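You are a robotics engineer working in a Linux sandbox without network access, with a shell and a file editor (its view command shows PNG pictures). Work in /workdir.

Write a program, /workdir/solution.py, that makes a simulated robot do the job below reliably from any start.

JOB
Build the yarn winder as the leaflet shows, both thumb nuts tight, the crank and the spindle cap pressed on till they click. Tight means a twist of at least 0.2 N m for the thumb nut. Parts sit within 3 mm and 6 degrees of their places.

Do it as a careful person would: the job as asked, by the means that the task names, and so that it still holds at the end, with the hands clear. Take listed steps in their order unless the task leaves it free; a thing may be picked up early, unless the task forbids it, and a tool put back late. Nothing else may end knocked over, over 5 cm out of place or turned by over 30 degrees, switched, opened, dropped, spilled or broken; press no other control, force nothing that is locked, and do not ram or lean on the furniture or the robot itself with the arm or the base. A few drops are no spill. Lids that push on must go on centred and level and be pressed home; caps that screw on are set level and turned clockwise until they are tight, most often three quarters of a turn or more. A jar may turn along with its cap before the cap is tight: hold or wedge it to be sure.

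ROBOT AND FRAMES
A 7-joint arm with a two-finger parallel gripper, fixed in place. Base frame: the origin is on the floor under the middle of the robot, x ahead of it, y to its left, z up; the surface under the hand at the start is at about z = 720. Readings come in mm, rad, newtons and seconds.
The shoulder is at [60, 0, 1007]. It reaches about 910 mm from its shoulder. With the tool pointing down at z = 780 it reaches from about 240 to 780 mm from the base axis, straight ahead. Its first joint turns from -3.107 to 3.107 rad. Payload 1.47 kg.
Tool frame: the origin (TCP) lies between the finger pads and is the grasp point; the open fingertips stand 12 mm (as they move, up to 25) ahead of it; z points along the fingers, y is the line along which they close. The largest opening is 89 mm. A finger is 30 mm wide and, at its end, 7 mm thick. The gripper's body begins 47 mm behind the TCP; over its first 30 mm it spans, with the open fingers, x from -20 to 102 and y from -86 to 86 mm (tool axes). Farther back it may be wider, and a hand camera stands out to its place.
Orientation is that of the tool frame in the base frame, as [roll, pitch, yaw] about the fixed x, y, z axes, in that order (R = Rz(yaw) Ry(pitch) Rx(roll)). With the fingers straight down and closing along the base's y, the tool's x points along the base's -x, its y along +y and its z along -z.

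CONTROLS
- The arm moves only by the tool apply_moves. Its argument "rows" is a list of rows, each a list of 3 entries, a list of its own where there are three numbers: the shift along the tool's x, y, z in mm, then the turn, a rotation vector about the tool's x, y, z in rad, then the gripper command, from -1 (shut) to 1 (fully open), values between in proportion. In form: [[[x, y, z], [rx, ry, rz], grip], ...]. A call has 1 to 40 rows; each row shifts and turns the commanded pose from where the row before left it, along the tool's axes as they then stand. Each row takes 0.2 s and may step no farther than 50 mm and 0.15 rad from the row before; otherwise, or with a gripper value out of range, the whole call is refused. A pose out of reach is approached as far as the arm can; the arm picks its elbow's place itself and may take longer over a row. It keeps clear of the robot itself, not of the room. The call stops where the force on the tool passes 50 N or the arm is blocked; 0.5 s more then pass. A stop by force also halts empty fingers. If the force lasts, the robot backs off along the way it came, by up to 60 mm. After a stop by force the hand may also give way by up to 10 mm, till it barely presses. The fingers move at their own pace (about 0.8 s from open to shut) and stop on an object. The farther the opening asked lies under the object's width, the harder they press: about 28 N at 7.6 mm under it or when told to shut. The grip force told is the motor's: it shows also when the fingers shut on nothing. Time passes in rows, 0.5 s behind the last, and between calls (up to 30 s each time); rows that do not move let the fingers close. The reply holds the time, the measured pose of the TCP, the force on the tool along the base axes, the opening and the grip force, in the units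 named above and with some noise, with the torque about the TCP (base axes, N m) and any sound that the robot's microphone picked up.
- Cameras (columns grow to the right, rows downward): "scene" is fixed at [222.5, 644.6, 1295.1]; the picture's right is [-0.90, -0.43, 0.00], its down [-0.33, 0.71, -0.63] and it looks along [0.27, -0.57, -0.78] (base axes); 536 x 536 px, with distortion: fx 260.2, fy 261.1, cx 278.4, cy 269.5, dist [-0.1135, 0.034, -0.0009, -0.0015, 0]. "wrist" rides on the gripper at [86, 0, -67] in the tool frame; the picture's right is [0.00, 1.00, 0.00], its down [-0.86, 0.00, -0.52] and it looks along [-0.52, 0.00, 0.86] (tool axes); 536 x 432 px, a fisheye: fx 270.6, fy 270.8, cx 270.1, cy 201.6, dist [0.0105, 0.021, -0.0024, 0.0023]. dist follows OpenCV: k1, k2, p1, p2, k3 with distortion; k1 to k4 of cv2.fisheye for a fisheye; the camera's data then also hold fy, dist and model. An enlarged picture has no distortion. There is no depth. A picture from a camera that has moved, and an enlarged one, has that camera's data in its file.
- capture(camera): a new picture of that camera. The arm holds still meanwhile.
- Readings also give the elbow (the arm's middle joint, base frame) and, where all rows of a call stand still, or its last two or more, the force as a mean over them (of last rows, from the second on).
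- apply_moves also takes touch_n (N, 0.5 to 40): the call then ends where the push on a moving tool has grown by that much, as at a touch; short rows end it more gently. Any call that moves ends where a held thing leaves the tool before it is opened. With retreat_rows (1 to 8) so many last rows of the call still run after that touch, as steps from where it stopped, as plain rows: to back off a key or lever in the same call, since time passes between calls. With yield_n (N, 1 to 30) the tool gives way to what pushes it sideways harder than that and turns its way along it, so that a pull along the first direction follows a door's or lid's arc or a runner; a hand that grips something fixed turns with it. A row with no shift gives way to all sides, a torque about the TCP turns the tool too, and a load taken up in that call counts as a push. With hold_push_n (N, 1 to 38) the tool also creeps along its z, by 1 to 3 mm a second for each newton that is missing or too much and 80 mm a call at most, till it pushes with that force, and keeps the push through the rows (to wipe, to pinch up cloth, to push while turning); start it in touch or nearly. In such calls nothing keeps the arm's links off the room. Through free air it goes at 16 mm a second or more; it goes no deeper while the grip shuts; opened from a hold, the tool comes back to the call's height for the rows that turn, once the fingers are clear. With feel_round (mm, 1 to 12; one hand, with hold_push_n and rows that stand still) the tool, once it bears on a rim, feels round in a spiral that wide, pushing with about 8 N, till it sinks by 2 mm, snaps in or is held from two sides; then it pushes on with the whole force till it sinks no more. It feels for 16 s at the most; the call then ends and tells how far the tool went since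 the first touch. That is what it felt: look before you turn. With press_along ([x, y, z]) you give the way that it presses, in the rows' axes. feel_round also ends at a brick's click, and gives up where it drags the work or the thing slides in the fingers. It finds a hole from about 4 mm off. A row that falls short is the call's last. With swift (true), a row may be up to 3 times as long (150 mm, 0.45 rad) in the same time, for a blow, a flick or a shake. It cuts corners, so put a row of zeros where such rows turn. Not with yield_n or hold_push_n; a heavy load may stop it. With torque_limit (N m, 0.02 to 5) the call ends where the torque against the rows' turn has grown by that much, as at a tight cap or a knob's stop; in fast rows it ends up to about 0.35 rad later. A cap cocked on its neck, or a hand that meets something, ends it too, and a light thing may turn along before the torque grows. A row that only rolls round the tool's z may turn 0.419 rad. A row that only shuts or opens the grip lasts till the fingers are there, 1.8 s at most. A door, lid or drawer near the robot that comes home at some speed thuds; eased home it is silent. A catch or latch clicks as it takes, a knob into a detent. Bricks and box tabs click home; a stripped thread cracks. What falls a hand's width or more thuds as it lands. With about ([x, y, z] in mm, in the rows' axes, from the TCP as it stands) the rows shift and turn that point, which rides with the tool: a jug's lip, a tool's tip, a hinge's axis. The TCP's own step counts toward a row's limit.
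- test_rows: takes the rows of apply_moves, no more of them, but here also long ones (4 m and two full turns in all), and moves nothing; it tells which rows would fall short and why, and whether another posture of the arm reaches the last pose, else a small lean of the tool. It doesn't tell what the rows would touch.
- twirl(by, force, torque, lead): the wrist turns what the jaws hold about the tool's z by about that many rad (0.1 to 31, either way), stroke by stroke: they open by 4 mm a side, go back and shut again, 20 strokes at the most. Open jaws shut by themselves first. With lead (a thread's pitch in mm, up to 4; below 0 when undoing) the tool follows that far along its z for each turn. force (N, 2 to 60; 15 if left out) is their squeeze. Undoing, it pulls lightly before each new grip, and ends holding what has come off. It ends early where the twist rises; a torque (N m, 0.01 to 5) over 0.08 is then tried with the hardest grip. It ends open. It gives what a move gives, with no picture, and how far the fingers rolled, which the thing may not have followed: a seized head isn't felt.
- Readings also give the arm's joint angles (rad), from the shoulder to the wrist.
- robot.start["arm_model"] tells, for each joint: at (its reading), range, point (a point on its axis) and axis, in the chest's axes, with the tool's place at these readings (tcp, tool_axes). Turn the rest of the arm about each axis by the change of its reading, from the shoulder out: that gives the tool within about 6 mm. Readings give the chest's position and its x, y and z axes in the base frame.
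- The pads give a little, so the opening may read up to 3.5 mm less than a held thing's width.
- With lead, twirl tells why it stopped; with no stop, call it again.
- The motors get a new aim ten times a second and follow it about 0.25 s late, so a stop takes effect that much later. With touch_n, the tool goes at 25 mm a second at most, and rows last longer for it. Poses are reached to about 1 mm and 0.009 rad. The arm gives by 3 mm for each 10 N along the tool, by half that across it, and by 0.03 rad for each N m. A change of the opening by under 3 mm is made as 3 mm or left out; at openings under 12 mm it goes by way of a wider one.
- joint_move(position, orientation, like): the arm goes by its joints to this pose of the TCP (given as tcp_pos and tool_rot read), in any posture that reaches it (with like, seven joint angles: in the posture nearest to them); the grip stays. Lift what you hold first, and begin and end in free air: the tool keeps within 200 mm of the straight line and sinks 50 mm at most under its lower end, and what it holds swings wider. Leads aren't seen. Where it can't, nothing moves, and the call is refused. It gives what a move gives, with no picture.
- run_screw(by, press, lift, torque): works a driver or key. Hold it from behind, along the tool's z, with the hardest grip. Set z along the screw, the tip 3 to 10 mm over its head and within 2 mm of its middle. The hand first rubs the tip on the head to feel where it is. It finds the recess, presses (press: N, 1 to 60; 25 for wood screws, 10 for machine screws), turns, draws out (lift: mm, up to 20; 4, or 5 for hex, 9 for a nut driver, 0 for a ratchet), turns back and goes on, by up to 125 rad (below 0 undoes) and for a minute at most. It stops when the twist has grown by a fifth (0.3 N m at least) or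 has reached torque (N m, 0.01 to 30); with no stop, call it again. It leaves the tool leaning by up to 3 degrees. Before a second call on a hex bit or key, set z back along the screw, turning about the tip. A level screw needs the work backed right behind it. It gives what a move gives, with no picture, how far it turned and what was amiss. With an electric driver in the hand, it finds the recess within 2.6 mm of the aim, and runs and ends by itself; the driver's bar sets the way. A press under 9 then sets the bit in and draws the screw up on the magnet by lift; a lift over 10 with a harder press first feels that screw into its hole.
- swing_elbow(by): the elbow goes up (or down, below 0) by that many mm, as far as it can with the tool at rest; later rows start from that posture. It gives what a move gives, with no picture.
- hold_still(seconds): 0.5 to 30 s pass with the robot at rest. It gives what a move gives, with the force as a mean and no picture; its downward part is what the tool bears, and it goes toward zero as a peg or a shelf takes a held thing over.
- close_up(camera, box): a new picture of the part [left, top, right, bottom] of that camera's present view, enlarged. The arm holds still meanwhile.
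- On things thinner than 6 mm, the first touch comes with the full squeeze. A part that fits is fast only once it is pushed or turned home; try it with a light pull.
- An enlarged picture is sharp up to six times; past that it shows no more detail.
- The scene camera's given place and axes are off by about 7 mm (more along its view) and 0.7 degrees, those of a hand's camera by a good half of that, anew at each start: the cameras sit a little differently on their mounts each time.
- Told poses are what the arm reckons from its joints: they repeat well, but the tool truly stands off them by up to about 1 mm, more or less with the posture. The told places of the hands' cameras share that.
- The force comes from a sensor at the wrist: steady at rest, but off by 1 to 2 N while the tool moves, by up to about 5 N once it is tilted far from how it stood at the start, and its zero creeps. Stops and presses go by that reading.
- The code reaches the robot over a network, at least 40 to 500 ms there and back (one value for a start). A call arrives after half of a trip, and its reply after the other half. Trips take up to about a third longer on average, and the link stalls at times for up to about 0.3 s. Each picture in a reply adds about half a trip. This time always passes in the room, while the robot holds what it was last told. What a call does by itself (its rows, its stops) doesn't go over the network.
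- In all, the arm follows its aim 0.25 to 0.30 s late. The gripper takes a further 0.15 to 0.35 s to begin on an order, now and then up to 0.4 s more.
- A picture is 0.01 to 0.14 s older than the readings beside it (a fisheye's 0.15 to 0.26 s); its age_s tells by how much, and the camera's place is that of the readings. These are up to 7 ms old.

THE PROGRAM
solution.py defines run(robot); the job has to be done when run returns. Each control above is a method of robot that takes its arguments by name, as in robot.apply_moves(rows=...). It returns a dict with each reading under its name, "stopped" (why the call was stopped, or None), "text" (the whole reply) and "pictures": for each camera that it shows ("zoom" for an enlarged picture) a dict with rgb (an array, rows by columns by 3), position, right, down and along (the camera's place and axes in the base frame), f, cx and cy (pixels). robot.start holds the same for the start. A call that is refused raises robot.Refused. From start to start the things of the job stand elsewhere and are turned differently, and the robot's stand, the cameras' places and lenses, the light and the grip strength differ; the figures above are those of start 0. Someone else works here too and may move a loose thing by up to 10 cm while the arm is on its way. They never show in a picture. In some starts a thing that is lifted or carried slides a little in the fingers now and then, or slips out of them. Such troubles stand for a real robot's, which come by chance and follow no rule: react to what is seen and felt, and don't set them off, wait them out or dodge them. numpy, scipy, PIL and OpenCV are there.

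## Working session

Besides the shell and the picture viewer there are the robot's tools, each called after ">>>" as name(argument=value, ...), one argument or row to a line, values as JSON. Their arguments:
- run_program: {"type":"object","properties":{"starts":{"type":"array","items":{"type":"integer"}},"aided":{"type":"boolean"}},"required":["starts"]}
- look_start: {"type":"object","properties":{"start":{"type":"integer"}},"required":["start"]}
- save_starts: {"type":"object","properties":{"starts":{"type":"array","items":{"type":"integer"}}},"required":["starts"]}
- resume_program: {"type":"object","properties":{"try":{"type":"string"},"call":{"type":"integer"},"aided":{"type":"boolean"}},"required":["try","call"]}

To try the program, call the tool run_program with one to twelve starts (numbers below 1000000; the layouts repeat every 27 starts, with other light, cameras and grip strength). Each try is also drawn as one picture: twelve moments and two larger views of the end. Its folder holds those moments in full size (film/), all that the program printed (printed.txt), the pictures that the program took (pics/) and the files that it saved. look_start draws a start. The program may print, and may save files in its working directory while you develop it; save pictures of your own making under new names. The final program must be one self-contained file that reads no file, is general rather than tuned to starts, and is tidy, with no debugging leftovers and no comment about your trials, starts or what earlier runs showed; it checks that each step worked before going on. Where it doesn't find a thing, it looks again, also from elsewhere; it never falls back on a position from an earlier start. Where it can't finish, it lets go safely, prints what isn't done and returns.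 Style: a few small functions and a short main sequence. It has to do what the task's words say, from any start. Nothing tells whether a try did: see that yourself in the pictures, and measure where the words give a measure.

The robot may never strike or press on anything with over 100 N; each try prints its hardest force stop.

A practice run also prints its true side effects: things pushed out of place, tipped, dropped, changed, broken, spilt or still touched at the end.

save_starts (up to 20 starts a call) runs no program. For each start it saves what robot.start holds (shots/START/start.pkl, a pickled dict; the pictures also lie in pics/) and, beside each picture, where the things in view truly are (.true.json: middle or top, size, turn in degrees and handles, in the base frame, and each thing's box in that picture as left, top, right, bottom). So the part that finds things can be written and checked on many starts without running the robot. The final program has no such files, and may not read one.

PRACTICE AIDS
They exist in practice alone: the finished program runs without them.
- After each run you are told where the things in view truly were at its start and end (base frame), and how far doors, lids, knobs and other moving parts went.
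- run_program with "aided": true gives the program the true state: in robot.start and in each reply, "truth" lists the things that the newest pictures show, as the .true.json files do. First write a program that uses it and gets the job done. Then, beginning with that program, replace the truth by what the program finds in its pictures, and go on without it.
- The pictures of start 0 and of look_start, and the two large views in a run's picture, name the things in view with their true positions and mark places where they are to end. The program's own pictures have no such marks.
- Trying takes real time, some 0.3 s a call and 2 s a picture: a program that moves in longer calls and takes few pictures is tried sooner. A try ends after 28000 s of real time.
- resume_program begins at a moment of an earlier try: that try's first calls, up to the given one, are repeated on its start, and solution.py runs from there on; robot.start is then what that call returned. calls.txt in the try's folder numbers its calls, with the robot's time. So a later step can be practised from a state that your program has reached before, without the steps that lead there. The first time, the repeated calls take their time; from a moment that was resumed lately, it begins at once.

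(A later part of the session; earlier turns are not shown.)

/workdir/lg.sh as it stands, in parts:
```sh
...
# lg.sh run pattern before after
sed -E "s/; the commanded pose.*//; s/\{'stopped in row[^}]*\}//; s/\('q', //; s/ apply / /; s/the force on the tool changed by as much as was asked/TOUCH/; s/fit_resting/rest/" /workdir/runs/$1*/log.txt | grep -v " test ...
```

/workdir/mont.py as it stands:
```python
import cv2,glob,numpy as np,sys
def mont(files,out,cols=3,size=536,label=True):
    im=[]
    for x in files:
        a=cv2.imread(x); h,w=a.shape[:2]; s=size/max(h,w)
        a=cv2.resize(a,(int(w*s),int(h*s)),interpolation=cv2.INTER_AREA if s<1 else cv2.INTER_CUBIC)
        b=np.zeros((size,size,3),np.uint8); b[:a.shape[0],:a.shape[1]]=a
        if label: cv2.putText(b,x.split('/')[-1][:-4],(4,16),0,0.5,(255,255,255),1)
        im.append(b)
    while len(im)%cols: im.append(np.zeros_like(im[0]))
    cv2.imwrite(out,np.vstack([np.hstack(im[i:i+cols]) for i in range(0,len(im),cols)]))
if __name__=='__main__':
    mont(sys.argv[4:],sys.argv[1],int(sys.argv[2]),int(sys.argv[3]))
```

View /workdir/runs/020_start0/film.png

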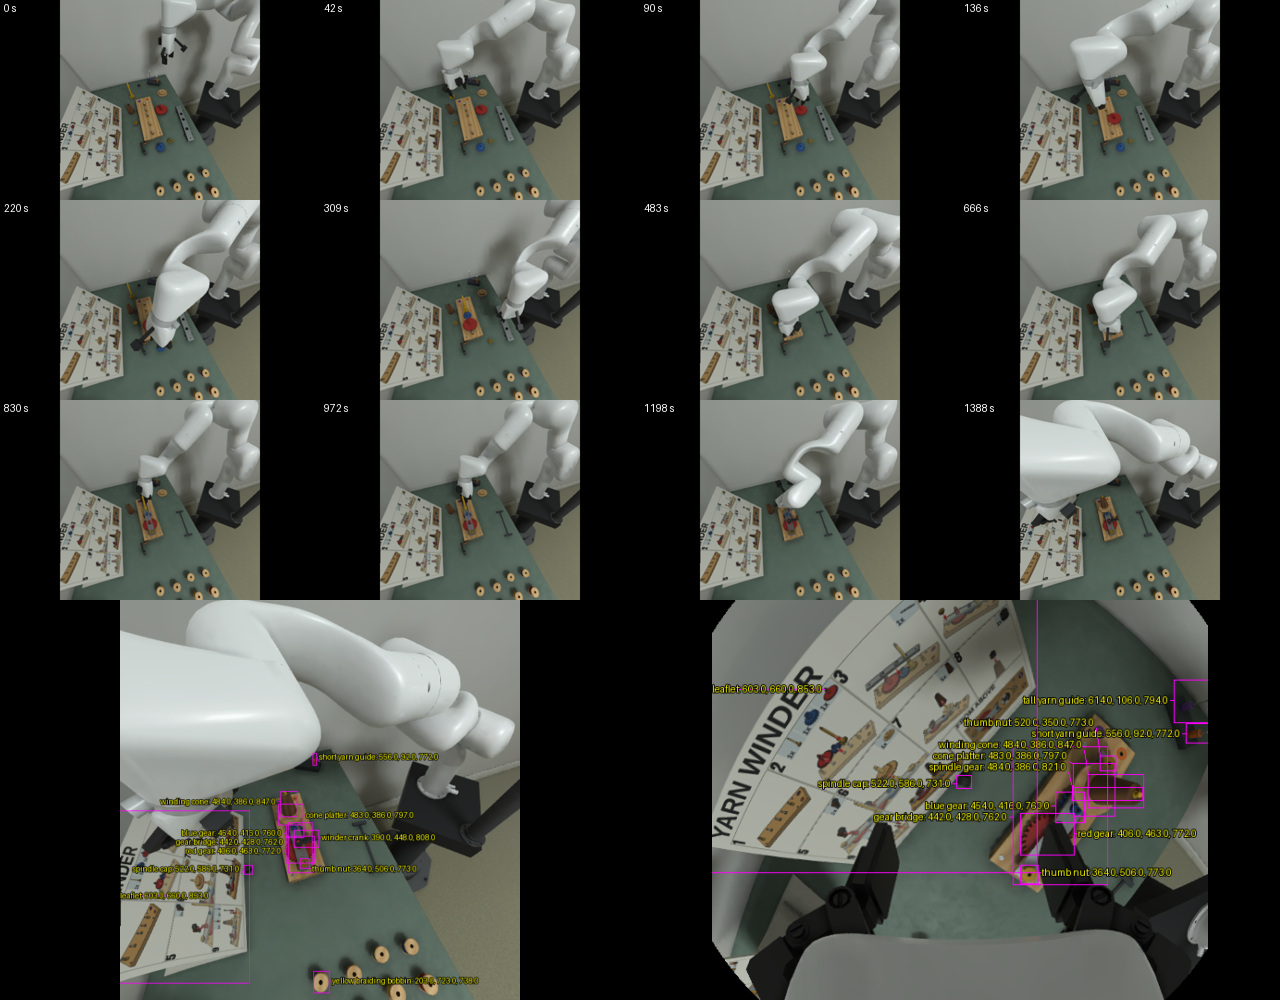

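```bash
cd /workdir && sed -n '/AT red gear/,/AT blue gear/p' runs/020_start0/log.txt | grep -v " test " | sed -E "s/; the commanded pose.*//; s/\{'stopped in row[^}]*\}//; s/\('q', .*//; s/ apply / /" | cut -c1-200 | head -90
```

```text
AT red gear inf [  45.36 -104.42    0.69] tilt 0
PLAN red gear ('3.0', 18, '(407.2 322.9 763.0 h0.5 l0.0)', '(407.4 471.1 787.3 h83.6 l0.0)')
  #35 take<put_on 1  t61 (392.5 331.9 919.7 h133.4 l13.7) F [-0.8, 1.2, 0.3] T [-0.18, -0.12, 0.01] w 32.4   
  #36 approach<take 20  t66 (406.9 322.9 838.3 h0.5 l0.1) F [-0.3, 0.0, 0.2] T [-0.01, -0.07, 0.0] w 32.4   
  fit9 still_there red gear [ 0.65  0.14 29.22 -0.    0.   -0.22] sup 0.84 [400.86 322.99 720.05]
  #39 approach<hover 3  t69 (407.3 323.3 820.7 h0.7 l0.1) F [-0.1, 0.1, 0.3] T [-0.02, -0.04, 0.0] w 32.4   
  #40 hover<reach_down 1  t70 (407.3 323.0 819.5 h0.6 l0.2) F [-0.3, 0.1, 0.2] T [-0.03, -0.05, 0.0] w 32.4   
  #41 reach_down<take 18 {'touch_n': 6} t74 (407.7 323.3 762.3 h0.6 l-0.1) F [-0.1, 0.3, 0.5] T [-0.06, -0.03, 0.0] w 32.4   
  fit10 still_there red gear [-0.02 -0.02  7.31 -0.    0.   -0.41] sup 0.69 [400.84 322.97 720.06]
  #44 take<put_on 1  t77 (407.8 323.4 762.6 h0.6 l-0.1) F [-0.1, 0.3, 0.4] T [-0.02, -0.06, 0.0] w 18.0   
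  #45 approach<put_on 2  t78 (407.7 322.8 827.7 h0.6 l-0.0) F [-0.3, 0.2, 0.4] T [-0.04, -0.06, -0.01] w 0.0 stopped in row 2: the held thing left the tool
  #46 make_safe<fit_on 1  t79 (407.6 322.7 827.5 h0.6 l-0.1) F [-0.3, 0.3, 0.4] T [-0.06, -0.06, -0.01] w 8.0   
  #47 approach<make_safe 2  t80 (407.6 322.4 857.4 h0.6 l-0.1) F [-0.4, 0.0, 0.2] T [-0.01, -0.08, 0.0] w 8.0   
  #48 approach<inspect 5  t82 (413.0 327.2 920.1 h13.6 l14.3) F [0.2, -0.5, 0.3] T [0.06, 0.03, 0.01] w 8.0   
  fit11 best_fit red gear [ 0.  0.  0. -0.  0. -0.] sup 0.78 [401.12 326.43 720.  ]
AT red gear inf [  43.47 -101.25    0.67] tilt 0
PLAN red gear ('3.3', 18, '(401.1 326.4 763.0 h78.2 l-0.0)', '(406.6 464.1 787.3 h57.8 l0.0)')
  #52 take<put_on 1  t86 (413.0 326.8 919.7 h13.5 l14.2) F [0.4, -0.4, 0.3] T [0.04, 0.05, 0.0] w 32.8   
  #53 approach<take 11  t89 (401.2 327.0 838.4 h78.3 l-0.1) F [0.0, 0.3, 0.3] T [-0.05, 0.01, 0.0] w 32.8   
  fit12 still_there red gear [-0.37  0.02 14.25 -0.   -0.    0.36] sup 0.71 [400.75 326.45 720.01]
  #56 approach<hover 3  t92 (399.9 326.3 819.9 h78.2 l0.0) F [-0.2, 0.1, 0.5] T [-0.02, -0.03, 0.0] w 32.8   
  #57 hover<reach_down 1  t93 (401.0 326.6 819.9 h78.2 l0.0) F [0.1, 0.2, 0.5] T [-0.03, 0.01, 0.0] w 32.8   
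  #58 reach_down<take 18 {'touch_n': 6} t97 (400.7 325.9 762.4 h78.2 l0.0) F [0.0, 0.0, 0.3] T [-0.02, 0.0, -0.01] w 32.8   
  fit13 still_there red gear [ 0.12 -0.03  8.09  0.   -0.   -0.8 ] sup 0.72 [400.87 326.42 720.02]
  #61 take<put_on 1  t100 (400.8 325.9 762.6 h78.2 l0.0) F [0.0, 0.2, 0.5] T [-0.02, -0.03, 0.0] w 17.6   
  #62 approach<put_on 2  t101 (400.3 325.4 826.5 h78.2 l0.0) F [-0.3, 0.0, -0.3] T [-0.01, -0.06, 0.0] w 17.6   
  #63 approach<put_on 5  t102 (406.3 464.2 835.8 h58.0 l0.0) F [-0.1, -0.1, 0.9] T [0.01, -0.02, 0.0] w 0.0 stopped in row 5: the held thing left the tool
  #64 make_safe<fit_on 1  t104 (406.5 464.0 836.1 h58.0 l0.0) F [0.2, -0.1, 0.7] T [0.01, 0.01, -0.01] w 8.0   
  #65 approach<make_safe 2  t105 (406.8 464.4 866.3 h58.1 l0.1) F [0.0, 0.1, 0.6] T [-0.02, 0.0, 0.0] w 8.0   
  #66 approach<inspect 4  t107 (413.4 475.3 919.6 h53.3 l13.8) F [0.0, -0.1, 0.6] T [0.0, 0.02, 0.01] w 8.0   
  fit14 best_fit red gear [-0.    0.    0.16 -0.   -0.   -0.05] sup 0.29 [408.53 467.33 720.14]
  #70 approach<untangle 4  t110 (413.3 475.0 979.1 h53.4 l13.8) F [0.1, 0.0, 0.8] T [-0.04, 0.03, 0.01] w 8.0   
  #71 untangle<look_everywhere 4  t112 (413.5 474.6 1100.1 h53.4 l13.8) F [-0.2, 0.0, 0.8] T [-0.03, -0.01, -0.01] w 8.0   
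  #72 take_posture<untangle joint 0  t113 (326.0 298.2 1099.5 h48.4 l0.5) F [-0.1, 0.2, 0.0] T [-0.04, -0.01, -0.01] w 8.0   
  #73 overview<look_everywhere 4  t115 (371.8 384.2 1049.6 h50.9 l28.1) F [0.0, 0.0, 0.5] T [-0.04, 0.02, 0.01] w 8.0   
  #76 overview<look_everywhere 14  t120 (337.3 495.4 1028.6 h147.7 l18.0) F [-0.8, 1.1, 0.7] T [-0.17, -0.14, 0.03] w 8.0   
  #79 overview<look_everywhere 26  t127 (523.8 282.2 1028.3 h-55.4 l18.2) F [0.3, -1.6, 0.2] T [0.23, 0.04, 0.03] w 8.0   
  #82 approach<inspect 7  t131 (412.8 409.2 942.1 h-39.6 l14.0) F [0.5, -0.9, 0.1] T [0.13, 0.08, 0.02] w 8.0   
  #85 approach<inspect 14  t136 (437.2 458.8 933.4 h50.5 l0.2) F [0.1, -0.2, 0.4] T [0.03, 0.01, 0.0] w 8.0   
  fit15 best_fit red gear [ 0.    0.01 14.2   0.   -0.    0.02] sup 0.33 [402.96 416.14 742.03]
  fit16 best_fit red gear [ 0.    0.    0.01  0.   -0.   -0.02] sup 0.70 [403.77 416.77 742.97]
IDENT red gear [402.99 416.76 742.  ] (array([403.77, 416.77, 742.97]), np.float64(0.9978854322771828)) 0.7018481463655434
AT red gear inf [-18.54 -35.5   23.64] tilt 4
PLAN red gear ('3.0', 18, '(405.9 420.5 786.3 h53.6 l3.7)', '(407.4 471.1 787.3 h83.6 l0.0)')
  #89 take<put_on 1  t148 (436.8 458.6 933.1 h50.4 l0.2) F [-0.7, -0.4, 0.4] T [0.05, -0.11, -0.01] w 32.8   
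  #90 approach<take 5  t150 (401.9 416.6 861.2 h53.5 l3.6) F [0.0, -0.2, 0.6] T [0.03, 0.01, 0.0] w 32.8   
  fit17 still_there red gear [-0.28  0.06 26.12 -0.    0.   -0.39] sup 0.70 [403.49 416.83 742.99]
  #93 approach<hover 3  t152 (405.6 420.7 843.7 h53.5 l3.6) F [0.0, -0.1, 0.8] T [0.0, 0.01, -0.01] w 32.8   
  #94 hover<reach_down 1  t153 (404.9 420.6 844.0 h53.5 l3.6) F [0.0, -0.4, 0.8] T [0.05, 0.01, 0.01] w 32.8   
  #95 reach_down<take 18 {'touch_n': 6} t158 (405.6 420.5 786.1 h53.5 l3.6) F [-0.3, -0.1, 0.6] T [0.01, -0.04, 0.0] w 32.8   
  fit18 still_there red gear [ 0.06 -0.37  7.56  0.    0.    1.32] sup 0.69 [403.55 416.46 743.  ]
  #98 take<put_on 1  t160 (405.5 420.4 786.2 h53.5 l3.6) F [-0.2, 0.0, 0.5] T [-0.01, -0.04, 0.0] w 18.0   
  #99 approach<put_on 2  t162 (405.9 419.5 830.5 h53.5 l3.6) F [-0.3, 0.0, -0.3] T [-0.01, -0.05, -0.02] w 18.0   
  #100 approach<put_on 6  t163 (407.3 470.9 836.7 h83.4 l0.0) F [-0.4, -0.4, -0.4] T [0.06, -0.08, 0.0] w 18.0   
  fit19 measure_held red gear [-0.28  0.06  0.34 -0.18  9.04 -0.28] sup 0.43 [406.57 464.4  790.84]
HELD red gear [-0.33  0.29  2.53 -0.2  27.09 -0.27]
  fit20 put_on base [-0.1  -0.2   0.14] sup 0.68 [441.89 428.56 719.47]
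  #104 approach<hover 1  t167 (407.1 471.0 839.0 h83.4 l0.0) F [-0.5, 0.0, -0.3] T [0.02, -0.08, 0.0] w 18.0   
  #105 approach<hover 2  t168 (407.8 471.8 839.3 h83.4 l-1.9) F [-0.3, -0.2, -0.3] T [0.04, -0.05, 0.0] w 18.0   
  #106 hover<put_on 1  t168 (407.5 471.9 839.4 h83.4 l-1.8) F [-0.4, -0.3, -0.3] T [0.05, -0.05, 0.0] w 18.0   
  #107 lower 22 {'touch_n': 8} t174 (407.4 471.8 789.2 h83.4 l-1.8) F [-0.6, -0.6, 1.1] T [0.02, -0.09, 0.01] w 18.0 stopped in row 22: the force on the tool changed by as much as was asked
GAP red gear [ 0.08 -0.19 -0.46]
  #108 let_go<put_on 1  t175 (406.9 472.7 789.1 h83.4 l-1.8) F [-0.4, -0.2, 0.3] T [0.03, -0.06, 0.0] w 33.2   
  #109 approach<let_go 2  t176 (406.9 471.3 843.4 h83.4 l-1.8) F [-0.8, -0.2, 0.1] T [0.01, -0.11, 0.0] w 33.2   
  #110 approach<let_go 2  t177 (408.0 472.4 844.2 h83.4 l-1.8) F [-0.3, -0.1, 0.5] T [0.02, -0.05, 0.0] w 33.2   
  #111 approach<inspect 5  t179 (407.8 477.8 945.0 h83.4 l14.0) F [-0.9, 0.6, 0.9] T [-0.1, -0.12, -0.03] w 33.2   
  fit21 best_fit red gear [ 0.    0.01  0.05  0.   -0.    2.04] sup 0.32 [406.6  464.12 745.  ]
  #115 approach<untangle 4  t182 (408.5 477.1 1005.5 h83.3 l14.1) F [-0.4, 0.9, 0.8] T [-0.15, -0.05, -0.02] w 33.2   
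  #116 untangle<look_everywhere 3  t184 (408.2 476.7 1099.2 h83.4 l14.0) F [-0.5, 0.5, 0.2] T [-0.07, -0.07, -0.02] w 33.2   
  #117 take_posture<untangle joint 0  t185 (326.3 298.2 1099.5 h48.2 l0.0) F [-0.6, -0.3, 0.4] T [0.05, -0.09, 0.0] w 33.2   
  #118 overview<look_everywhere 4  t186 (371.3 384.3 1049.8 h50.9 l27.6) F [0.0, -0.5, 0.4] T [0.04, 0.01, 0.05] w 33.2   
  #121 overview<look_everywhere 14  t191 (336.9 495.5 1027.8 h147.7 l17.9) F [-0.9, 1.3, 0.7] T [-0.2, -0.16, 0.03] w 33.2   
  #124 overview<look_everywhere 26  t198 (524.6 282.8 1028.5 h-55.4 l17.7) F [-0.2, -1.1, 0.4] T [0.17, -0.02, 0.04] w 33.2   
  #127 approach<inspect 8  t203 (425.7 442.8 935.6 h-38.3 l14.0) F [0.3, -1.2, 0.7] T [0.18, 0.05, 0.02] w 33.2   
  #130 approach<inspect 14  t208 (447.5 492.7 927.6 h51.9 l0.0) F [0.0, 0.4, 0.8] T [-0.06, -0.02, 0.0] w 33.2   
  fit22 best_fit red gear [ 0.03  0.09  1.29 -0.   -0.    0.46] sup 0.12 [418.84 478.67 781.65]
  fit23 best_fit red gear [-0.   -0.   -0.01  0.   -0.   -0.02] sup 0.71 [406.79 463.9  744.86]
IDENT red gear [399.99 464.76 781.65] (array([406.79, 463.9 , 744.86]), np.float64(0.9999967962466506)) 0.7136806801125244
AT red gear 0.5 [-49.74  -0.06  25.53] tilt 0
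  #133 approach<inspect 6  t219 (294.1 564.9 907.0 h67.3 l14.1) F [-0.4, 0.2, 1.0] T [-0.06, -0.03, -0.02] w 33.2   
  fit24 best_fit blue gear [ 0.    0.    9.33 -0.   -0.   -0.01] sup 0.79 [289.82 552.43 720.02]
AT blue gear inf [-195.04  -20.18    0.68] tilt 0
```

```bash
cd /workdir && for r in 020_start0 020_start3; do sed -n '/AT spindle cap/,$p' runs/$r/log.txt | grep -v " test " | sed -E "s/; the commanded pose.*//; s/\{'stopped in row[^}]*\}//; s/\('q', .*//; s/ apply / /" | cut -c1-220 | head -36; echo; done
```

```text
AT spindle cap inf [349.26   3.47   0.67] tilt 0
PLAN spindle cap ('3.8', 22, '(691.4 184.2 746.5 h15.0 l-0.0)', '(483.8 386.9 914.3 h45.0 l0.0)')
  #674 take<put_on 1  t1260 (701.9 189.2 898.1 h16.2 l14.0) F [0.2, -0.5, 1.3] T [0.05, 0.06, 0.01] w 36.8   
  #675 approach<take 4  t1261 (688.7 187.2 820.3 h15.1 l-0.1) F [-0.4, -0.1, 1.0] T [0.02, -0.06, 0.01] w 36.8   
  fit86 still_there spindle cap [-0.17 -0.13 -5.58 -0.   -0.   -0.  ] sup 0.81 [691.21 184.08 719.99]
  #678 approach<hover 4  t1264 (689.4 186.6 778.5 h15.1 l-0.1) F [0.0, 0.2, 1.4] T [-0.02, -0.01, -0.02] w 36.8   
  #679 hover<reach_down 1  t1265 (691.4 184.4 778.2 h15.1 l-0.1) F [-0.1, 0.1, 1.3] T [-0.01, 0.0, -0.01] w 36.8   
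  #680 reach_down<take 10 {'touch_n': 6} t1268 (691.0 184.1 746.1 h15.1 l-0.1) F [-0.1, 0.0, 1.3] T [0.0, -0.01, 0.01] w 36.8   
  fit87 still_there spindle cap [  0.31  -0.02 -11.64   0.    -0.    -0.  ] sup 0.81 [691.52 184.06 719.98]
  #683 take<put_on 1  t1270 (690.9 184.2 746.3 h15.1 l-0.1) F [-0.1, 0.0, 1.5] T [0.01, -0.01, 0.0] w 22.0   
  #684 approach<put_on 1  t1272 (691.8 184.3 767.0 h15.1 l-0.0) F [0.3, 0.2, 1.2] T [-0.02, 0.04, -0.01] w 22.0   
  #685 approach<put_on 11  t1274 (485.0 386.6 942.9 h44.9 l-0.1) F [0.5, -0.3, 1.2] T [0.05, 0.05, -0.01] w 21.6   
  fit88 measure_held spindle cap [ 0.28 -0.09 -0.3   0.02 -2.27  0.01] sup 0.70 [483.2  386.62 915.17]
HELD spindle cap [ -1.51  -0.42   1.31   0.55 -14.19  -0.01]
  fit89 put_on spindle gear [-0.15  0.01 -0.  ] sup 0.73 [483.69 386.9  744.33]
  #689 approach<hover 1  t1277 (484.3 386.9 945.0 h44.9 l-0.1) F [0.0, 0.2, 0.8] T [-0.02, 0.0, -0.01] w 21.6   
  #690 approach<hover 2  t1278 (484.6 387.2 944.5 h44.9 l0.7) F [-0.1, 0.1, 1.3] T [-0.01, 0.0, -0.01] w 21.6   
  #691 hover<put_on 1  t1279 (484.7 387.3 944.5 h44.9 l0.7) F [-0.1, 0.1, 1.2] T [0.0, 0.0, -0.01] w 21.6   
  #692 lower 13 {'touch_n': 8} t1282 (485.8 388.1 924.0 h44.9 l1.1) F [-0.4, 0.1, 1.9] T [-0.01, -0.04, 0.0] w 21.6 stopped in row 13: the force on the tool changed by as much as was asked
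GAP spindle cap [1.77 0.36 8.52]
  fit90 measure_held spindle cap [ 0.08 -0.01 -0.07 -0.09 -1.2  -0.  ] sup 0.59 [484.19 388.15 896.54]
HELD spindle cap [ 0.38 -0.02 -0.28 -0.17 -2.78  0.  ]
  #695 slide_on<put_on 10 {'hold_push_n': 10, 'press_along': [-0.01899885685396732, 0.003591997408236, 0.9998130530218445], 'feel_round': 3} t1301 (483.9 391.2 923.9 h44.4 l1.0) F [0.2, -0.6, 9.0] T [-0.01, -0.02, -0.01]
  #696 lower 5 {'touch_n': 8} t1302 (485.4 392.9 922.0 h44.9 l1.5) F [-0.3, -0.1, 1.8] T [0.04, -0.04, 0.0] w 21.6 stopped in row 5: the force on the tool changed by as much as was asked
GAP spindle cap [4.35 4.81 6.81]
  fit91 measure_held spindle cap [-0.06 -0.   -0.07 -0.07 -3.79 -0.  ] sup 0.49 [484.21 392.67 895.12]
HELD spindle cap [-0.74 -0.06 -0.59 -0.05 -8.79  0.  ]
  #699 slide_on<put_on 10 {'hold_push_n': 10, 'press_along': [-0.02599707076567654, 0.0015921146301255441, 0.9996607511964292], 'feel_round': 3} t1320 (488.6 395.4 913.5 h43.8 l1.6) F [-0.1, 0.4, 2.3] T [0.01, -0.01, -0.
  #700 put_on<fit_on 10 {'hold_push_n': 16, 'press_along': [-0.02799634147675039, -0.008589179793585524, 0.9995711234596519]} t1323 (490.7 397.3 913.1 h43.7 l2.0) F [0.0, -0.3, 15.5] T [-0.27, -0.03, -0.01] w 21.6   
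  #701 let_go<put_on 1  t1325 (490.6 397.1 913.1 h43.6 l1.9) F [-0.1, 0.0, 1.3] T [0.0, 0.0, -0.01] w 36.8   
  #702 approach<let_go 1  t1326 (489.7 395.5 935.7 h43.7 l1.7) F [-0.1, -0.2, 1.4] T [0.04, 0.0, -0.01] w 36.8   
  #703 approach<let_go 2  t1327 (490.1 397.9 946.4 h43.7 l2.0) F [-0.2, -0.1, 1.4] T [0.02, -0.02, -0.01] w 36.8   
  #704 approach<inspect 1  t1328 (490.1 397.7 947.9 h43.7 l1.9) F [-0.2, 0.1, 1.4] T [-0.01, -0.01, 0.0] w 36.8   
  #705 approach<inspect 6  t1330 (491.7 396.5 1068.0 h42.6 l13.8) F [0.1, -0.3, 1.5] T [0.03, 0.06, 0.01] w 36.8   
  fit92 best_fit spindle cap [-0.3   2.53 -0.17  0.    0.    0.  ] sup 0.16 [485.18 390.02 887.66]
  fit93 best_fit spindle cap [ 6.55 -1.56 -1.29 -0.    0.   -0.  ] sup 0.18 [351.39 433.75 720.  ]

AT spindle cap inf [247.84 -19.97   0.03] tilt 0
PLAN spindle cap ('3.8', 22, '(672.0 238.8 746.5 h15.0 l-0.0)', '(552.6 386.3 914.9 h45.0 l-0.0)')
  #662 take<put_on 1  t1274 (682.5 242.0 899.2 h21.1 l13.9) F [-0.3, 0.2, -1.1] T [-0.01, -0.1, -0.01] w 37.0   
  #663 approach<take 5  t1276 (672.7 238.6 822.1 h15.1 l0.2) F [-0.5, 0.4, -0.9] T [-0.06, -0.11, 0.01] w 37.0   
  fit87 still_there spindle cap [-0.36 -0.01  2.25 -0.    0.   -0.  ] sup 0.88 [671.6  238.82 720.  ]
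  #666 approach<hover 4  t1280 (671.5 239.0 779.1 h15.1 l0.2) F [-0.4, 0.6, -0.8] T [-0.09, -0.09, -0.01] w 37.0   
  #667 hover<reach_down 1  t1280 (671.5 239.1 779.3 h15.1 l0.2) F [-0.5, 0.4, -0.8] T [-0.06, -0.1, -0.01] w 37.0   
  #668 reach_down<take 10 {'touch_n': 6} t1283 (671.8 239.0 746.1 h15.1 l0.2) F [-0.5, 0.4, -0.6] T [-0.05, -0.1, -0.01] w 37.0   
  fit88 still_there spindle cap [ 0.21  0.06  5.45 -0.    0.    0.  ] sup 0.86 [671.81 238.88 720.01]
  #671 take<put_on 1  t1286 (671.8 239.0 746.5 h15.1 l0.2) F [-0.6, 1.0, 0.1] T [-0.05, -0.1, -0.01] w 21.4   
  #672 approach<put_on 1  t1287 (672.2 239.0 766.4 h15.1 l0.2) F [-0.6, 0.4, -0.9] T [-0.05, -0.12, 0.0] w 21.4   
  #673 approach<put_on 11  t1290 (553.8 386.4 943.7 h44.9 l0.1) F [-0.2, 0.1, -0.3] T [-0.04, -0.05, -0.02] w 21.4   
  fit89 measure_held spindle cap [-0.11 -0.07  0.07  0.06  4.34  0.01] sup 0.69 [552.55 386.62 916.6 ]
HELD spindle cap [-0.88 -0.34  0.61  0.39  6.6   0.01]
  fit90 put_on spindle gear [ 0.51  0.35 -0.09] sup 0.74 [553.15 386.64 744.88]
  #677 approach<hover 2  t1293 (554.9 386.9 943.5 h44.9 l0.1) F [-0.4, 0.6, -1.0] T [-0.07, -0.09, -0.01] w 21.4   
  #678 hover<put_on 1  t1294 (554.8 386.9 943.5 h44.9 l0.1) F [-0.4, 0.7, -0.7] T [-0.1, -0.08, 0.0] w 21.4   
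  #679 lower 13 {'touch_n': 8} t1297 (554.9 387.5 924.2 h45.0 l0.0) F [-0.5, 0.5, -0.1] T [-0.07, -0.08, -0.02] w 21.4 stopped in row 12: the force on the tool changed by as much as was asked
GAP spindle cap [0.96 0.01 8.63]
  fit91 measure_held spindle cap [ 0.06 -0.   -0.09 -0.04  3.71  0.  ] sup 0.63 [554.24 387.37 897.5 ]
HELD spindle cap [ 0.27  0.01 -0.41 -0.12  7.08 -0.  ]
  #682 slide_on<put_on 10 {'hold_push_n': 10, 'press_along': [-0.0, 0.0015926529164868282, 0.9999987317275396], 'feel_round': 3} t1316 (553.8 389.0 924.0 h44.5 l0.1) F [0.1, 0.2, 7.4] T [-0.08, -0.05, 0.0] w 21.4  {'the 
  #683 lower 5 {'touch_n': 8} t1318 (554.9 390.3 924.1 h45.0 l0.6) F [-0.6, 0.6, -0.7] T [-0.07, -0.12, -0.01] w 21.4 stopped in row 5: the force on the tool changed by as much as was asked
GAP spindle cap [2.97 2.58 8.93]
  fit92 measure_held spindle cap [ 0.01 -0.02 -0.    0.01 -1.03  0.  ] sup 0.61 [554.63 390.33 897.16]
HELD spindle cap [ 0.22 -0.1   0.24  0.11 -1.91  0.01]
  #686 slide_on<put_on 10 {'hold_push_n': 10, 'press_along': [-0.009999833334166663, 0.0015925732845046064, 0.9999487322076179], 'feel_round': 3} t1337 (555.4 388.7 924.0 h44.6 l1.2) F [-0.4, 1.1, 6.4] T [-0.08, -0.11, -
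  #687 lower 5 {'touch_n': 8} t1338 (556.5 389.4 923.6 h45.2 l1.6) F [-0.6, 0.4, -0.3] T [-0.07, -0.1, -0.01] w 21.4 stopped in row 5: the force on the tool changed by as much as was asked
GAP spindle cap [4.53 1.28 8.2 ]
  fit93 measure_held spindle cap [ 0.19 -0.02 -0.16  0.02 -7.6   0.  ] sup 0.60 [556.16 390.02 897.58]
HELD spindle cap [  0.03  -0.06  -0.91   0.06 -16.34   0.  ]
  #690 slide_on<put_on 10 {'hold_push_n': 10, 'press_along': [-0.02799634147675039, 0.0015920286373314035, 0.9996067578346672], 'feel_round': 3} t1357 (556.6 388.6 923.2 h45.1 l2.2) F [-0.1, 1.0, 7.1] T [-0.06, -0.06, -0
  #691 lower 5 {'touch_n': 8} t1359 (558.8 390.1 922.2 h45.1 l2.8) F [-0.7, 0.1, 0.3] T [-0.02, -0.12, -0.01] w 21.4 stopped in row 5: the force on the tool changed by as much as was asked
GAP spindle cap [7.23 0.8  7.71]
  fit94 measure_held spindle cap [-0.09 -0.01  0.1   0.02 -0.78  0.  ] sup 0.47 [558.61 390.49 896.12]
HELD spindle cap [-0.51 -0.02  0.04  0.05 -2.    0.  ]
```

```bash
cd /workdir && grep -h "feel_round" runs/020_start*/log.txt runs/019_start*/log.txt | sed -E "s/'press_along': \[[^]]*\], //" | cut -c1-420; echo; for r in 019_start0 019_start3; do grep -A14 "PLAN spindle cap" runs/$r/log.txt | tail -1 >/dev/null; sed -n '/PLAN spindle cap/,/PLAN tall/p' runs/$r/log.txt | grep -v " test " | sed -E "s/; the commanded pose.*//; s/\{'stopped in row[^}]*\}//; s/\('q', .*//; s/ apply / /" | cut -c1-200 | tail -22; done; python3 mont.py tmp/a.png 4 420 runs/020_start3/fit089.jpg runs/020_start3/fit090.jpg runs/020_start3/fit091.jpg runs/020_start3/fit092.jpg runs/020_start0/fit088.jpg runs/020_start0/fit089.jpg runs/020_start0/fit090.jpg runs/020_start0/fit091.jpg
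```

```text
  #590 slide_on<put_on apply 10 {'hold_push_n': 10, 'feel_round': 3} t1135 (408.2 463.6 815.5 h45.2 l0.1) F [-1.2, -0.1, 3.1] T [0.0, -0.09, -0.01] w 24.0 stopped in row 10: it sank and bears again, or is held from two sides; the commanded pose is now the measured one {'the tool went since the first touch': [0.4, -1.5, -9.9], 'stopped in row 10': 'it sank and bears again, or is held from two sides; the commanded pose
  #695 slide_on<put_on apply 10 {'hold_push_n': 10, 'feel_round': 3} t1301 (483.9 391.2 923.9 h44.4 l1.0) F [0.2, -0.6, 9.0] T [-0.01, -0.02, -0.01] w 21.6  {'the tool went since the first touch': [-1.7, 1.7, 0.0]} 
  #699 slide_on<put_on apply 10 {'hold_push_n': 10, 'feel_round': 3} t1320 (488.6 395.4 913.5 h43.8 l1.6) F [-0.1, 0.4, 2.3] T [0.01, -0.01, -0.02] w 21.6 stopped in row 10: it sank and bears again, or is held from two sides; the commanded pose is now the measured one {'the tool went since the first touch': [2.5, 1.4, -8.2], 'stopped in row 10': 'it sank and bears again, or is held from two sides; the commanded pose 
  #565 slide_on<put_on apply 10 {'hold_push_n': 10, 'feel_round': 3} t1120 (477.7 463.8 818.3 h44.7 l2.0) F [-0.8, 0.1, 1.0] T [-0.03, -0.1, 0.0] w 24.1 stopped in row 10: it sank and bears again, or is held from two sides; the commanded pose is now the measured one {'the tool went since the first touch': [-0.6, -1.3, 0.3], 'stopped in row 10': 'it sank and bears again, or is held from two sides; the commanded pose i
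  #682 slide_on<put_on apply 10 {'hold_push_n': 10, 'feel_round': 3} t1316 (553.8 389.0 924.0 h44.5 l0.1) F [0.1, 0.2, 7.4] T [-0.08, -0.05, 0.0] w 21.4  {'the tool went since the first touch': [-2.1, 1.5, 0.0]} 
  #686 slide_on<put_on apply 10 {'hold_push_n': 10, 'feel_round': 3} t1337 (555.4 388.7 924.0 h44.6 l1.2) F [-0.4, 1.1, 6.4] T [-0.08, -0.11, -0.01] w 21.4  {'the tool went since the first touch': [-1.0, -2.3, 0.0]} 
  #690 slide_on<put_on apply 10 {'hold_push_n': 10, 'feel_round': 3} t1357 (556.6 388.6 923.2 h45.1 l2.2) F [-0.1, 1.0, 7.1] T [-0.06, -0.06, -0.01] w 21.4  {'the tool went since the first touch': [-1.3, -2.2, -0.1]} 
  #694 slide_on<put_on apply 10 {'hold_push_n': 10, 'feel_round': 3} t1378 (561.6 391.2 915.3 h46.2 l2.9) F [-0.7, 1.4, 0.4] T [-0.08, -0.14, -0.01] w 21.4 stopped in row 10: it sank and bears again, or is held from two sides; the commanded pose is now the measured one {'the tool went since the first touch': [2.2, 0.5, -6.5], 'stopped in row 10': 'it sank and bears again, or is held from two sides; the commanded pose
  #141 slide_on<put_on apply 10 {'hold_push_n': 10, 'feel_round': 3} t214 (425.9 444.6 785.3 h135.1 l0.0) F [-0.6, -0.4, 1.1] T [0.13, 0.13, 0.05] w 34.0 stopped in row 10: it sank and bears again, or is held from two sides; the commanded pose is now the measured one {'the tool went since the first touch': [0.5, -1.3, -17.7], 'stopped in row 10': 'it sank and bears again, or is held from two sides; the commanded pose
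  #193 slide_on<put_on apply 10 {'hold_push_n': 10, 'feel_round': 3} t299 (518.1 354.6 800.5 h103.5 l10.4) F [-0.1, 0.8, 1.0] T [-0.09, -0.07, -0.01] w 25.6 stopped in row 10: it sank and bears again, or is held from two sides; the commanded pose is now the measured one {'the tool went since the first touch': [-0.2, -0.5, -1.9], 'stopped in row 10': 'it sank and bears again, or is held from two sides; the commanded p
  #411 slide_on<put_on apply 10 {'hold_push_n': 30, 'feel_round': 3} t736 (406.5 462.8 812.8 h44.8 l1.9) F [-0.3, 0.2, -0.9] T [-0.04, -0.06, 0.0] w 24.0 stopped in row 10: it sank and bears again, or is held from two sides; the commanded pose is now the measured one {'the tool went since the first touch': [-0.5, -1.1, -3.0], 'heard': 'snap', 'stopped in row 10': 'it sank and bears again, or is held from two sides; t
  #558 slide_on<put_on apply 10 {'hold_push_n': 15, 'feel_round': 3} t961 (540.1 302.4 821.9 h45.8 l2.2) F [-1.4, 0.9, 8.6] T [-0.02, 0.03, -0.01] w 4.4  {'the tool went since the first touch': [1.6, 0.4, -0.6]} 
  #562 slide_on<put_on apply 10 {'hold_push_n': 15, 'feel_round': 3} t981 (539.2 300.8 821.8 h44.8 l2.7) F [2.3, 3.7, 8.2] T [0.16, -0.15, -0.01] w 4.4  {'the tool went since the first touch': [-1.6, -1.0, -0.1]} 
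  #143 slide_on<put_on apply 10 {'hold_push_n': 10, 'feel_round': 3} t227 (502.1 439.7 782.7 h135.0 l0.1) F [-0.4, 0.1, -0.1] T [-0.02, 0.02, 0.01] w 34.0 stopped in row 10: it sank and bears again, or is held from two sides; the commanded pose is now the measured one {'the tool went since the first touch': [1.5, 0.9, -16.7], 'stopped in row 10': 'it sank and bears again, or is held from two sides; the commanded pose
  #174 slide_on<put_on apply 10 {'hold_push_n': 10, 'feel_round': 3} t275 (433.6 504.6 800.2 h60.3 l1.9) F [0.0, 0.2, 0.4] T [-0.06, 0.01, 0.0] w 25.1 stopped in row 10: it sank and bears again, or is held from two sides; the commanded pose is now the measured one {'the tool went since the first touch': [-0.9, -1.5, -3.1], 'stopped in row 10': 'it sank and bears again, or is held from two sides; the commanded pose is
  #530 slide_on<put_on apply 10 {'hold_push_n': 10, 'feel_round': 3} t1049 (548.8 390.4 846.7 h-29.9 l39.4) F [0.6, 0.0, -1.8] T [-0.14, -0.16, -0.04] w 47.9  {'the tool went since the first touch': [-1.1, 0.0, -80.0]} 

  fit120 measure_held spindle cap [-0.6  -0.1   0.6   0.2  -1.45  0.  ] sup 0.68 [483.49 386.59 916.78]
  fit121 sighted spindle gear [-0.08 -0.22  0.01] sup 0.60 [483.95 387.05 744.54]
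  #489 approach<hover 2  t843 (484.5 387.3 945.6 h44.5 l-0.1) F [0.0, 0.0, 0.5] T [0.01, 0.0, 0.0] w 22.0   
  #490 hover<put_on 1  t844 (484.4 387.2 945.4 h44.5 l-0.1) F [-0.2, 0.1, 0.7] T [-0.01, -0.03, 0.0] w 22.0   
  #491 lower<slide_on 14 {'touch_n': 8} t848 (485.7 388.5 917.1 h44.5 l0.1) F [-0.6, -0.2, 6.5] T [0.0, -0.01, 0.0] w 22.0   
  fit122 measure_held spindle cap [-0.53 -0.14  0.36  0.26  0.21  0.01] sup 0.72 [484.54 387.56 888.91]
  #494 put_on<fit_on 10 {'hold_push_n': 25, 'press_along': [0.0005457722344174319, -0.0007961061005110068, 0.9999995341737639]} t852 (487.9 390.8 907.7 h44.9 l1.1) F [-1.0, -0.6, 20.5] T [-0.01, 0.05,
TEXT "clock: 851.6\ntcp_pos: [487.9, 390.8, 907.7]\ntool_rot: [3.138, -0.019, 0.784]\nft_force: [-1.0, -0.6, 20.5]\nmean force: [-1.2, -0.8, 18.95]\nwrist_torque: [-0.01, 0.05, -0.01]\ngrip_width: 21.
  #495 put_on<fit_on 10 {'hold_push_n': 32, 'press_along': [-0.01899885685396732, -0.0035919974082360014, 0.9998130530218445]} t854 (488.5 392.2 895.7 h44.9 l1.4) F [-2.2, -2.1, 32.1] T [-0.19, 0.2, 0
TEXT "clock: 854.2\ntcp_pos: [488.5, 392.2, 895.7]\ntool_rot: [3.138, -0.024, 0.784]\nft_force: [-2.2, -2.1, 32.1]\nmean force: [-1.62, -1.32, 26.67]\nwrist_torque: [-0.19, 0.2, 0.0]\ngrip_width: 21.2
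  #496 put_on<fit_on 10 {'hold_push_n': 38, 'press_along': [-0.02399769606635429, -0.0035916112289617113, 0.9997055621093077]} t857 (489.1 392.6 895.7 h44.9 l1.6) F [-3.7, -2.9, 37.9] T [-0.2, 0.25, -
TEXT "clock: 856.9\ntcp_pos: [489.1, 392.6, 895.7]\ntool_rot: [3.138, -0.028, 0.784]\nft_force: [-3.7, -2.9, 37.9]\nmean force: [-3.54, -2.88, 37.12]\nwrist_torque: [-0.2, 0.25, -0.01]\ngrip_width: 21
  #497 let_go<put_on 1  t860 (488.7 391.7 895.7 h44.9 l1.4) F [-0.2, 0.3, 0.6] T [-0.03, -0.04, -0.01] w 36.4   
  #498 approach<put_on 2  t861 (485.6 388.4 914.9 h44.9 l0.3) F [0.0, 0.2, 0.8] T [-0.03, 0.01, 0.0] w 36.4   
  #499 approach<put_on 2  t862 (488.8 392.6 943.9 h44.9 l1.4) F [-0.1, 0.2, 0.9] T [-0.04, -0.01, -0.01] w 36.4   
  fit123 fit_resting spindle cap [-0.59 -0.79  0.55  0.  ] sup 0.88 [483.36 386.26 888.04]
  fit124 fit_resting spindle cap [-0.   -0.    0.11  0.  ] sup 0.88 [483.36 386.26 888.04]
  #502 approach<inspect 1  t864 (489.0 392.7 946.9 h44.9 l1.4) F [-0.1, -0.1, 0.5] T [0.0, -0.01, 0.0] w 36.4   
  #503 approach<inspect 9  t867 (583.2 101.4 964.8 h10.6 l28.1) F [1.0, -1.2, 1.1] T [0.16, 0.2, 0.11] w 36.4   
  fit125 fit_resting tall yarn guide [  1.39  -0.59   1.35 -26.57] sup 0.41 [614.6  106.34 728.  ]
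  fit126 fit_resting tall yarn guide [-0.   -0.    1.36 -0.09] sup 0.41 [614.6  106.34 728.  ]
PLAN tall yarn guide ('0.6', 5, '(614.6 106.3 862.6 h100.5 l0.0)', '(574.9 338.2 860.2 h45.0 l0.0)')
  #582 approach<put_on 11  t1125 (551.7 385.3 946.3 h45.3 l-0.1) F [-0.8, 1.0, -0.4] T [-0.13, -0.14, 0.01] w 21.4   
  fit118 measure_held spindle cap [-0.13 -0.21  0.14  0.41  0.83 -0.  ] sup 0.70 [551.47 385.61 919.38]
  fit119 sighted spindle gear [ 0.13  0.22 -0.04] sup 0.67 [553.18 386.56 745.49]
  #586 approach<hover 2  t1128 (552.3 385.9 946.9 h45.3 l-0.1) F [-0.6, 0.2, -0.7] T [-0.02, -0.11, -0.01] w 21.4   
  #587 hover<put_on 1  t1129 (552.2 385.9 947.1 h45.3 l0.0) F [-0.6, 0.2, -0.6] T [-0.02, -0.11, -0.01] w 21.4   
  #588 lower<slide_on 14 {'touch_n': 8} t1132 (553.0 386.2 917.8 h45.3 l0.2) F [-0.8, 0.1, 5.0] T [-0.05, -0.08, -0.01] w 21.4   
  #589 put_on<fit_on 10 {'hold_push_n': 25, 'press_along': [0.0008348984820703142, -0.0020059406207494773, 0.9999976395705904]} t1135 (555.5 389.6 914.6 h45.2 l1.3) F [-2.1, -1.6, 24.5] T [-0.04, -0.0
TEXT "clock: 1134.9\ntcp_pos: [555.5, 389.6, 914.6]\ntool_rot: [3.138, -0.023, 0.789]\nft_force: [-2.1, -1.6, 24.5]\nmean force: [-1.8, -1.43, 20.76]\nwrist_torque: [-0.04, -0.03, -0.01]\ngrip_width: 
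  #590 put_on<fit_on 10 {'hold_push_n': 32, 'press_along': [-0.02299797222030218, -0.003591695648365331, 0.9997290597937641]} t1138 (556.1 390.1 914.4 h45.2 l1.5) F [-3.5, -3.2, 32.2] T [-0.09, 0.03, 
TEXT "clock: 1137.6\ntcp_pos: [556.1, 390.1, 914.4]\ntool_rot: [3.138, -0.026, 0.789]\nft_force: [-3.5, -3.2, 32.2]\nmean force: [-3.21, -2.67, 30.98]\nwrist_torque: [-0.09, 0.03, 0.0]\ngrip_width: 21
  #591 put_on<fit_on 10 {'hold_push_n': 38, 'press_along': [-0.025997070765676537, -0.0035914316154096945, 0.9996555676484556]} t1140 (556.3 390.2 914.3 h45.2 l1.8) F [-4.2, -3.2, 37.2] T [-0.05, 0.1,
TEXT "clock: 1140.3\ntcp_pos: [556.3, 390.2, 914.3]\ntool_rot: [3.14, -0.031, 0.789]\nft_force: [-4.2, -3.2, 37.2]\nmean force: [-4.31, -3.55, 37.09]\nwrist_torque: [-0.05, 0.1, -0.01]\ngrip_width: 21
  #592 let_go<put_on 1  t1142 (556.6 390.1 914.5 h45.2 l1.4) F [-0.6, 0.2, -0.6] T [0.0, -0.11, -0.01] w 37.0   
  #593 approach<put_on 1  t1143 (553.4 386.8 915.6 h45.2 l-0.1) F [-0.5, 0.5, -0.8] T [-0.07, -0.08, -0.01] w 37.0   
  #594 approach<put_on 2  t1144 (556.0 389.7 946.3 h45.2 l2.1) F [-0.6, 0.3, -0.6] T [-0.04, -0.11, -0.01] w 37.0   
  fit120 fit_resting spindle cap [-0.66 -1.18  2.69 -0.  ] sup 0.75 [552.51 385.38 889.03]
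  fit121 fit_resting spindle cap [ 0.   -0.    2.27 -0.  ] sup 0.76 [552.52 385.38 889.03]
  #597 approach<inspect 1  t1147 (555.6 389.6 948.2 h45.2 l2.1) F [-0.6, 0.3, -0.7] T [-0.03, -0.11, -0.01] w 37.0   
  #598 approach<inspect 8  t1149 (602.3 134.9 965.0 h14.0 l13.8) F [-0.8, 0.5, -1.2] T [-0.04, -0.17, -0.04] w 37.0   
  fit122 fit_resting tall yarn guide [ 3.33  3.   -0.84  0.08] sup 0.63 [595.76 135.3  728.  ]
  fit123 fit_resting tall yarn guide [ 0.   -0.   -0.45 -0.09] sup 0.64 [595.77 135.3  728.  ]
PLAN tall yarn guide ('0.3', 5, '(595.8 135.3 862.6 h-42.0 l0.0)', '(643.9 338.0 861.2 h45.2 l-0.0)')
```

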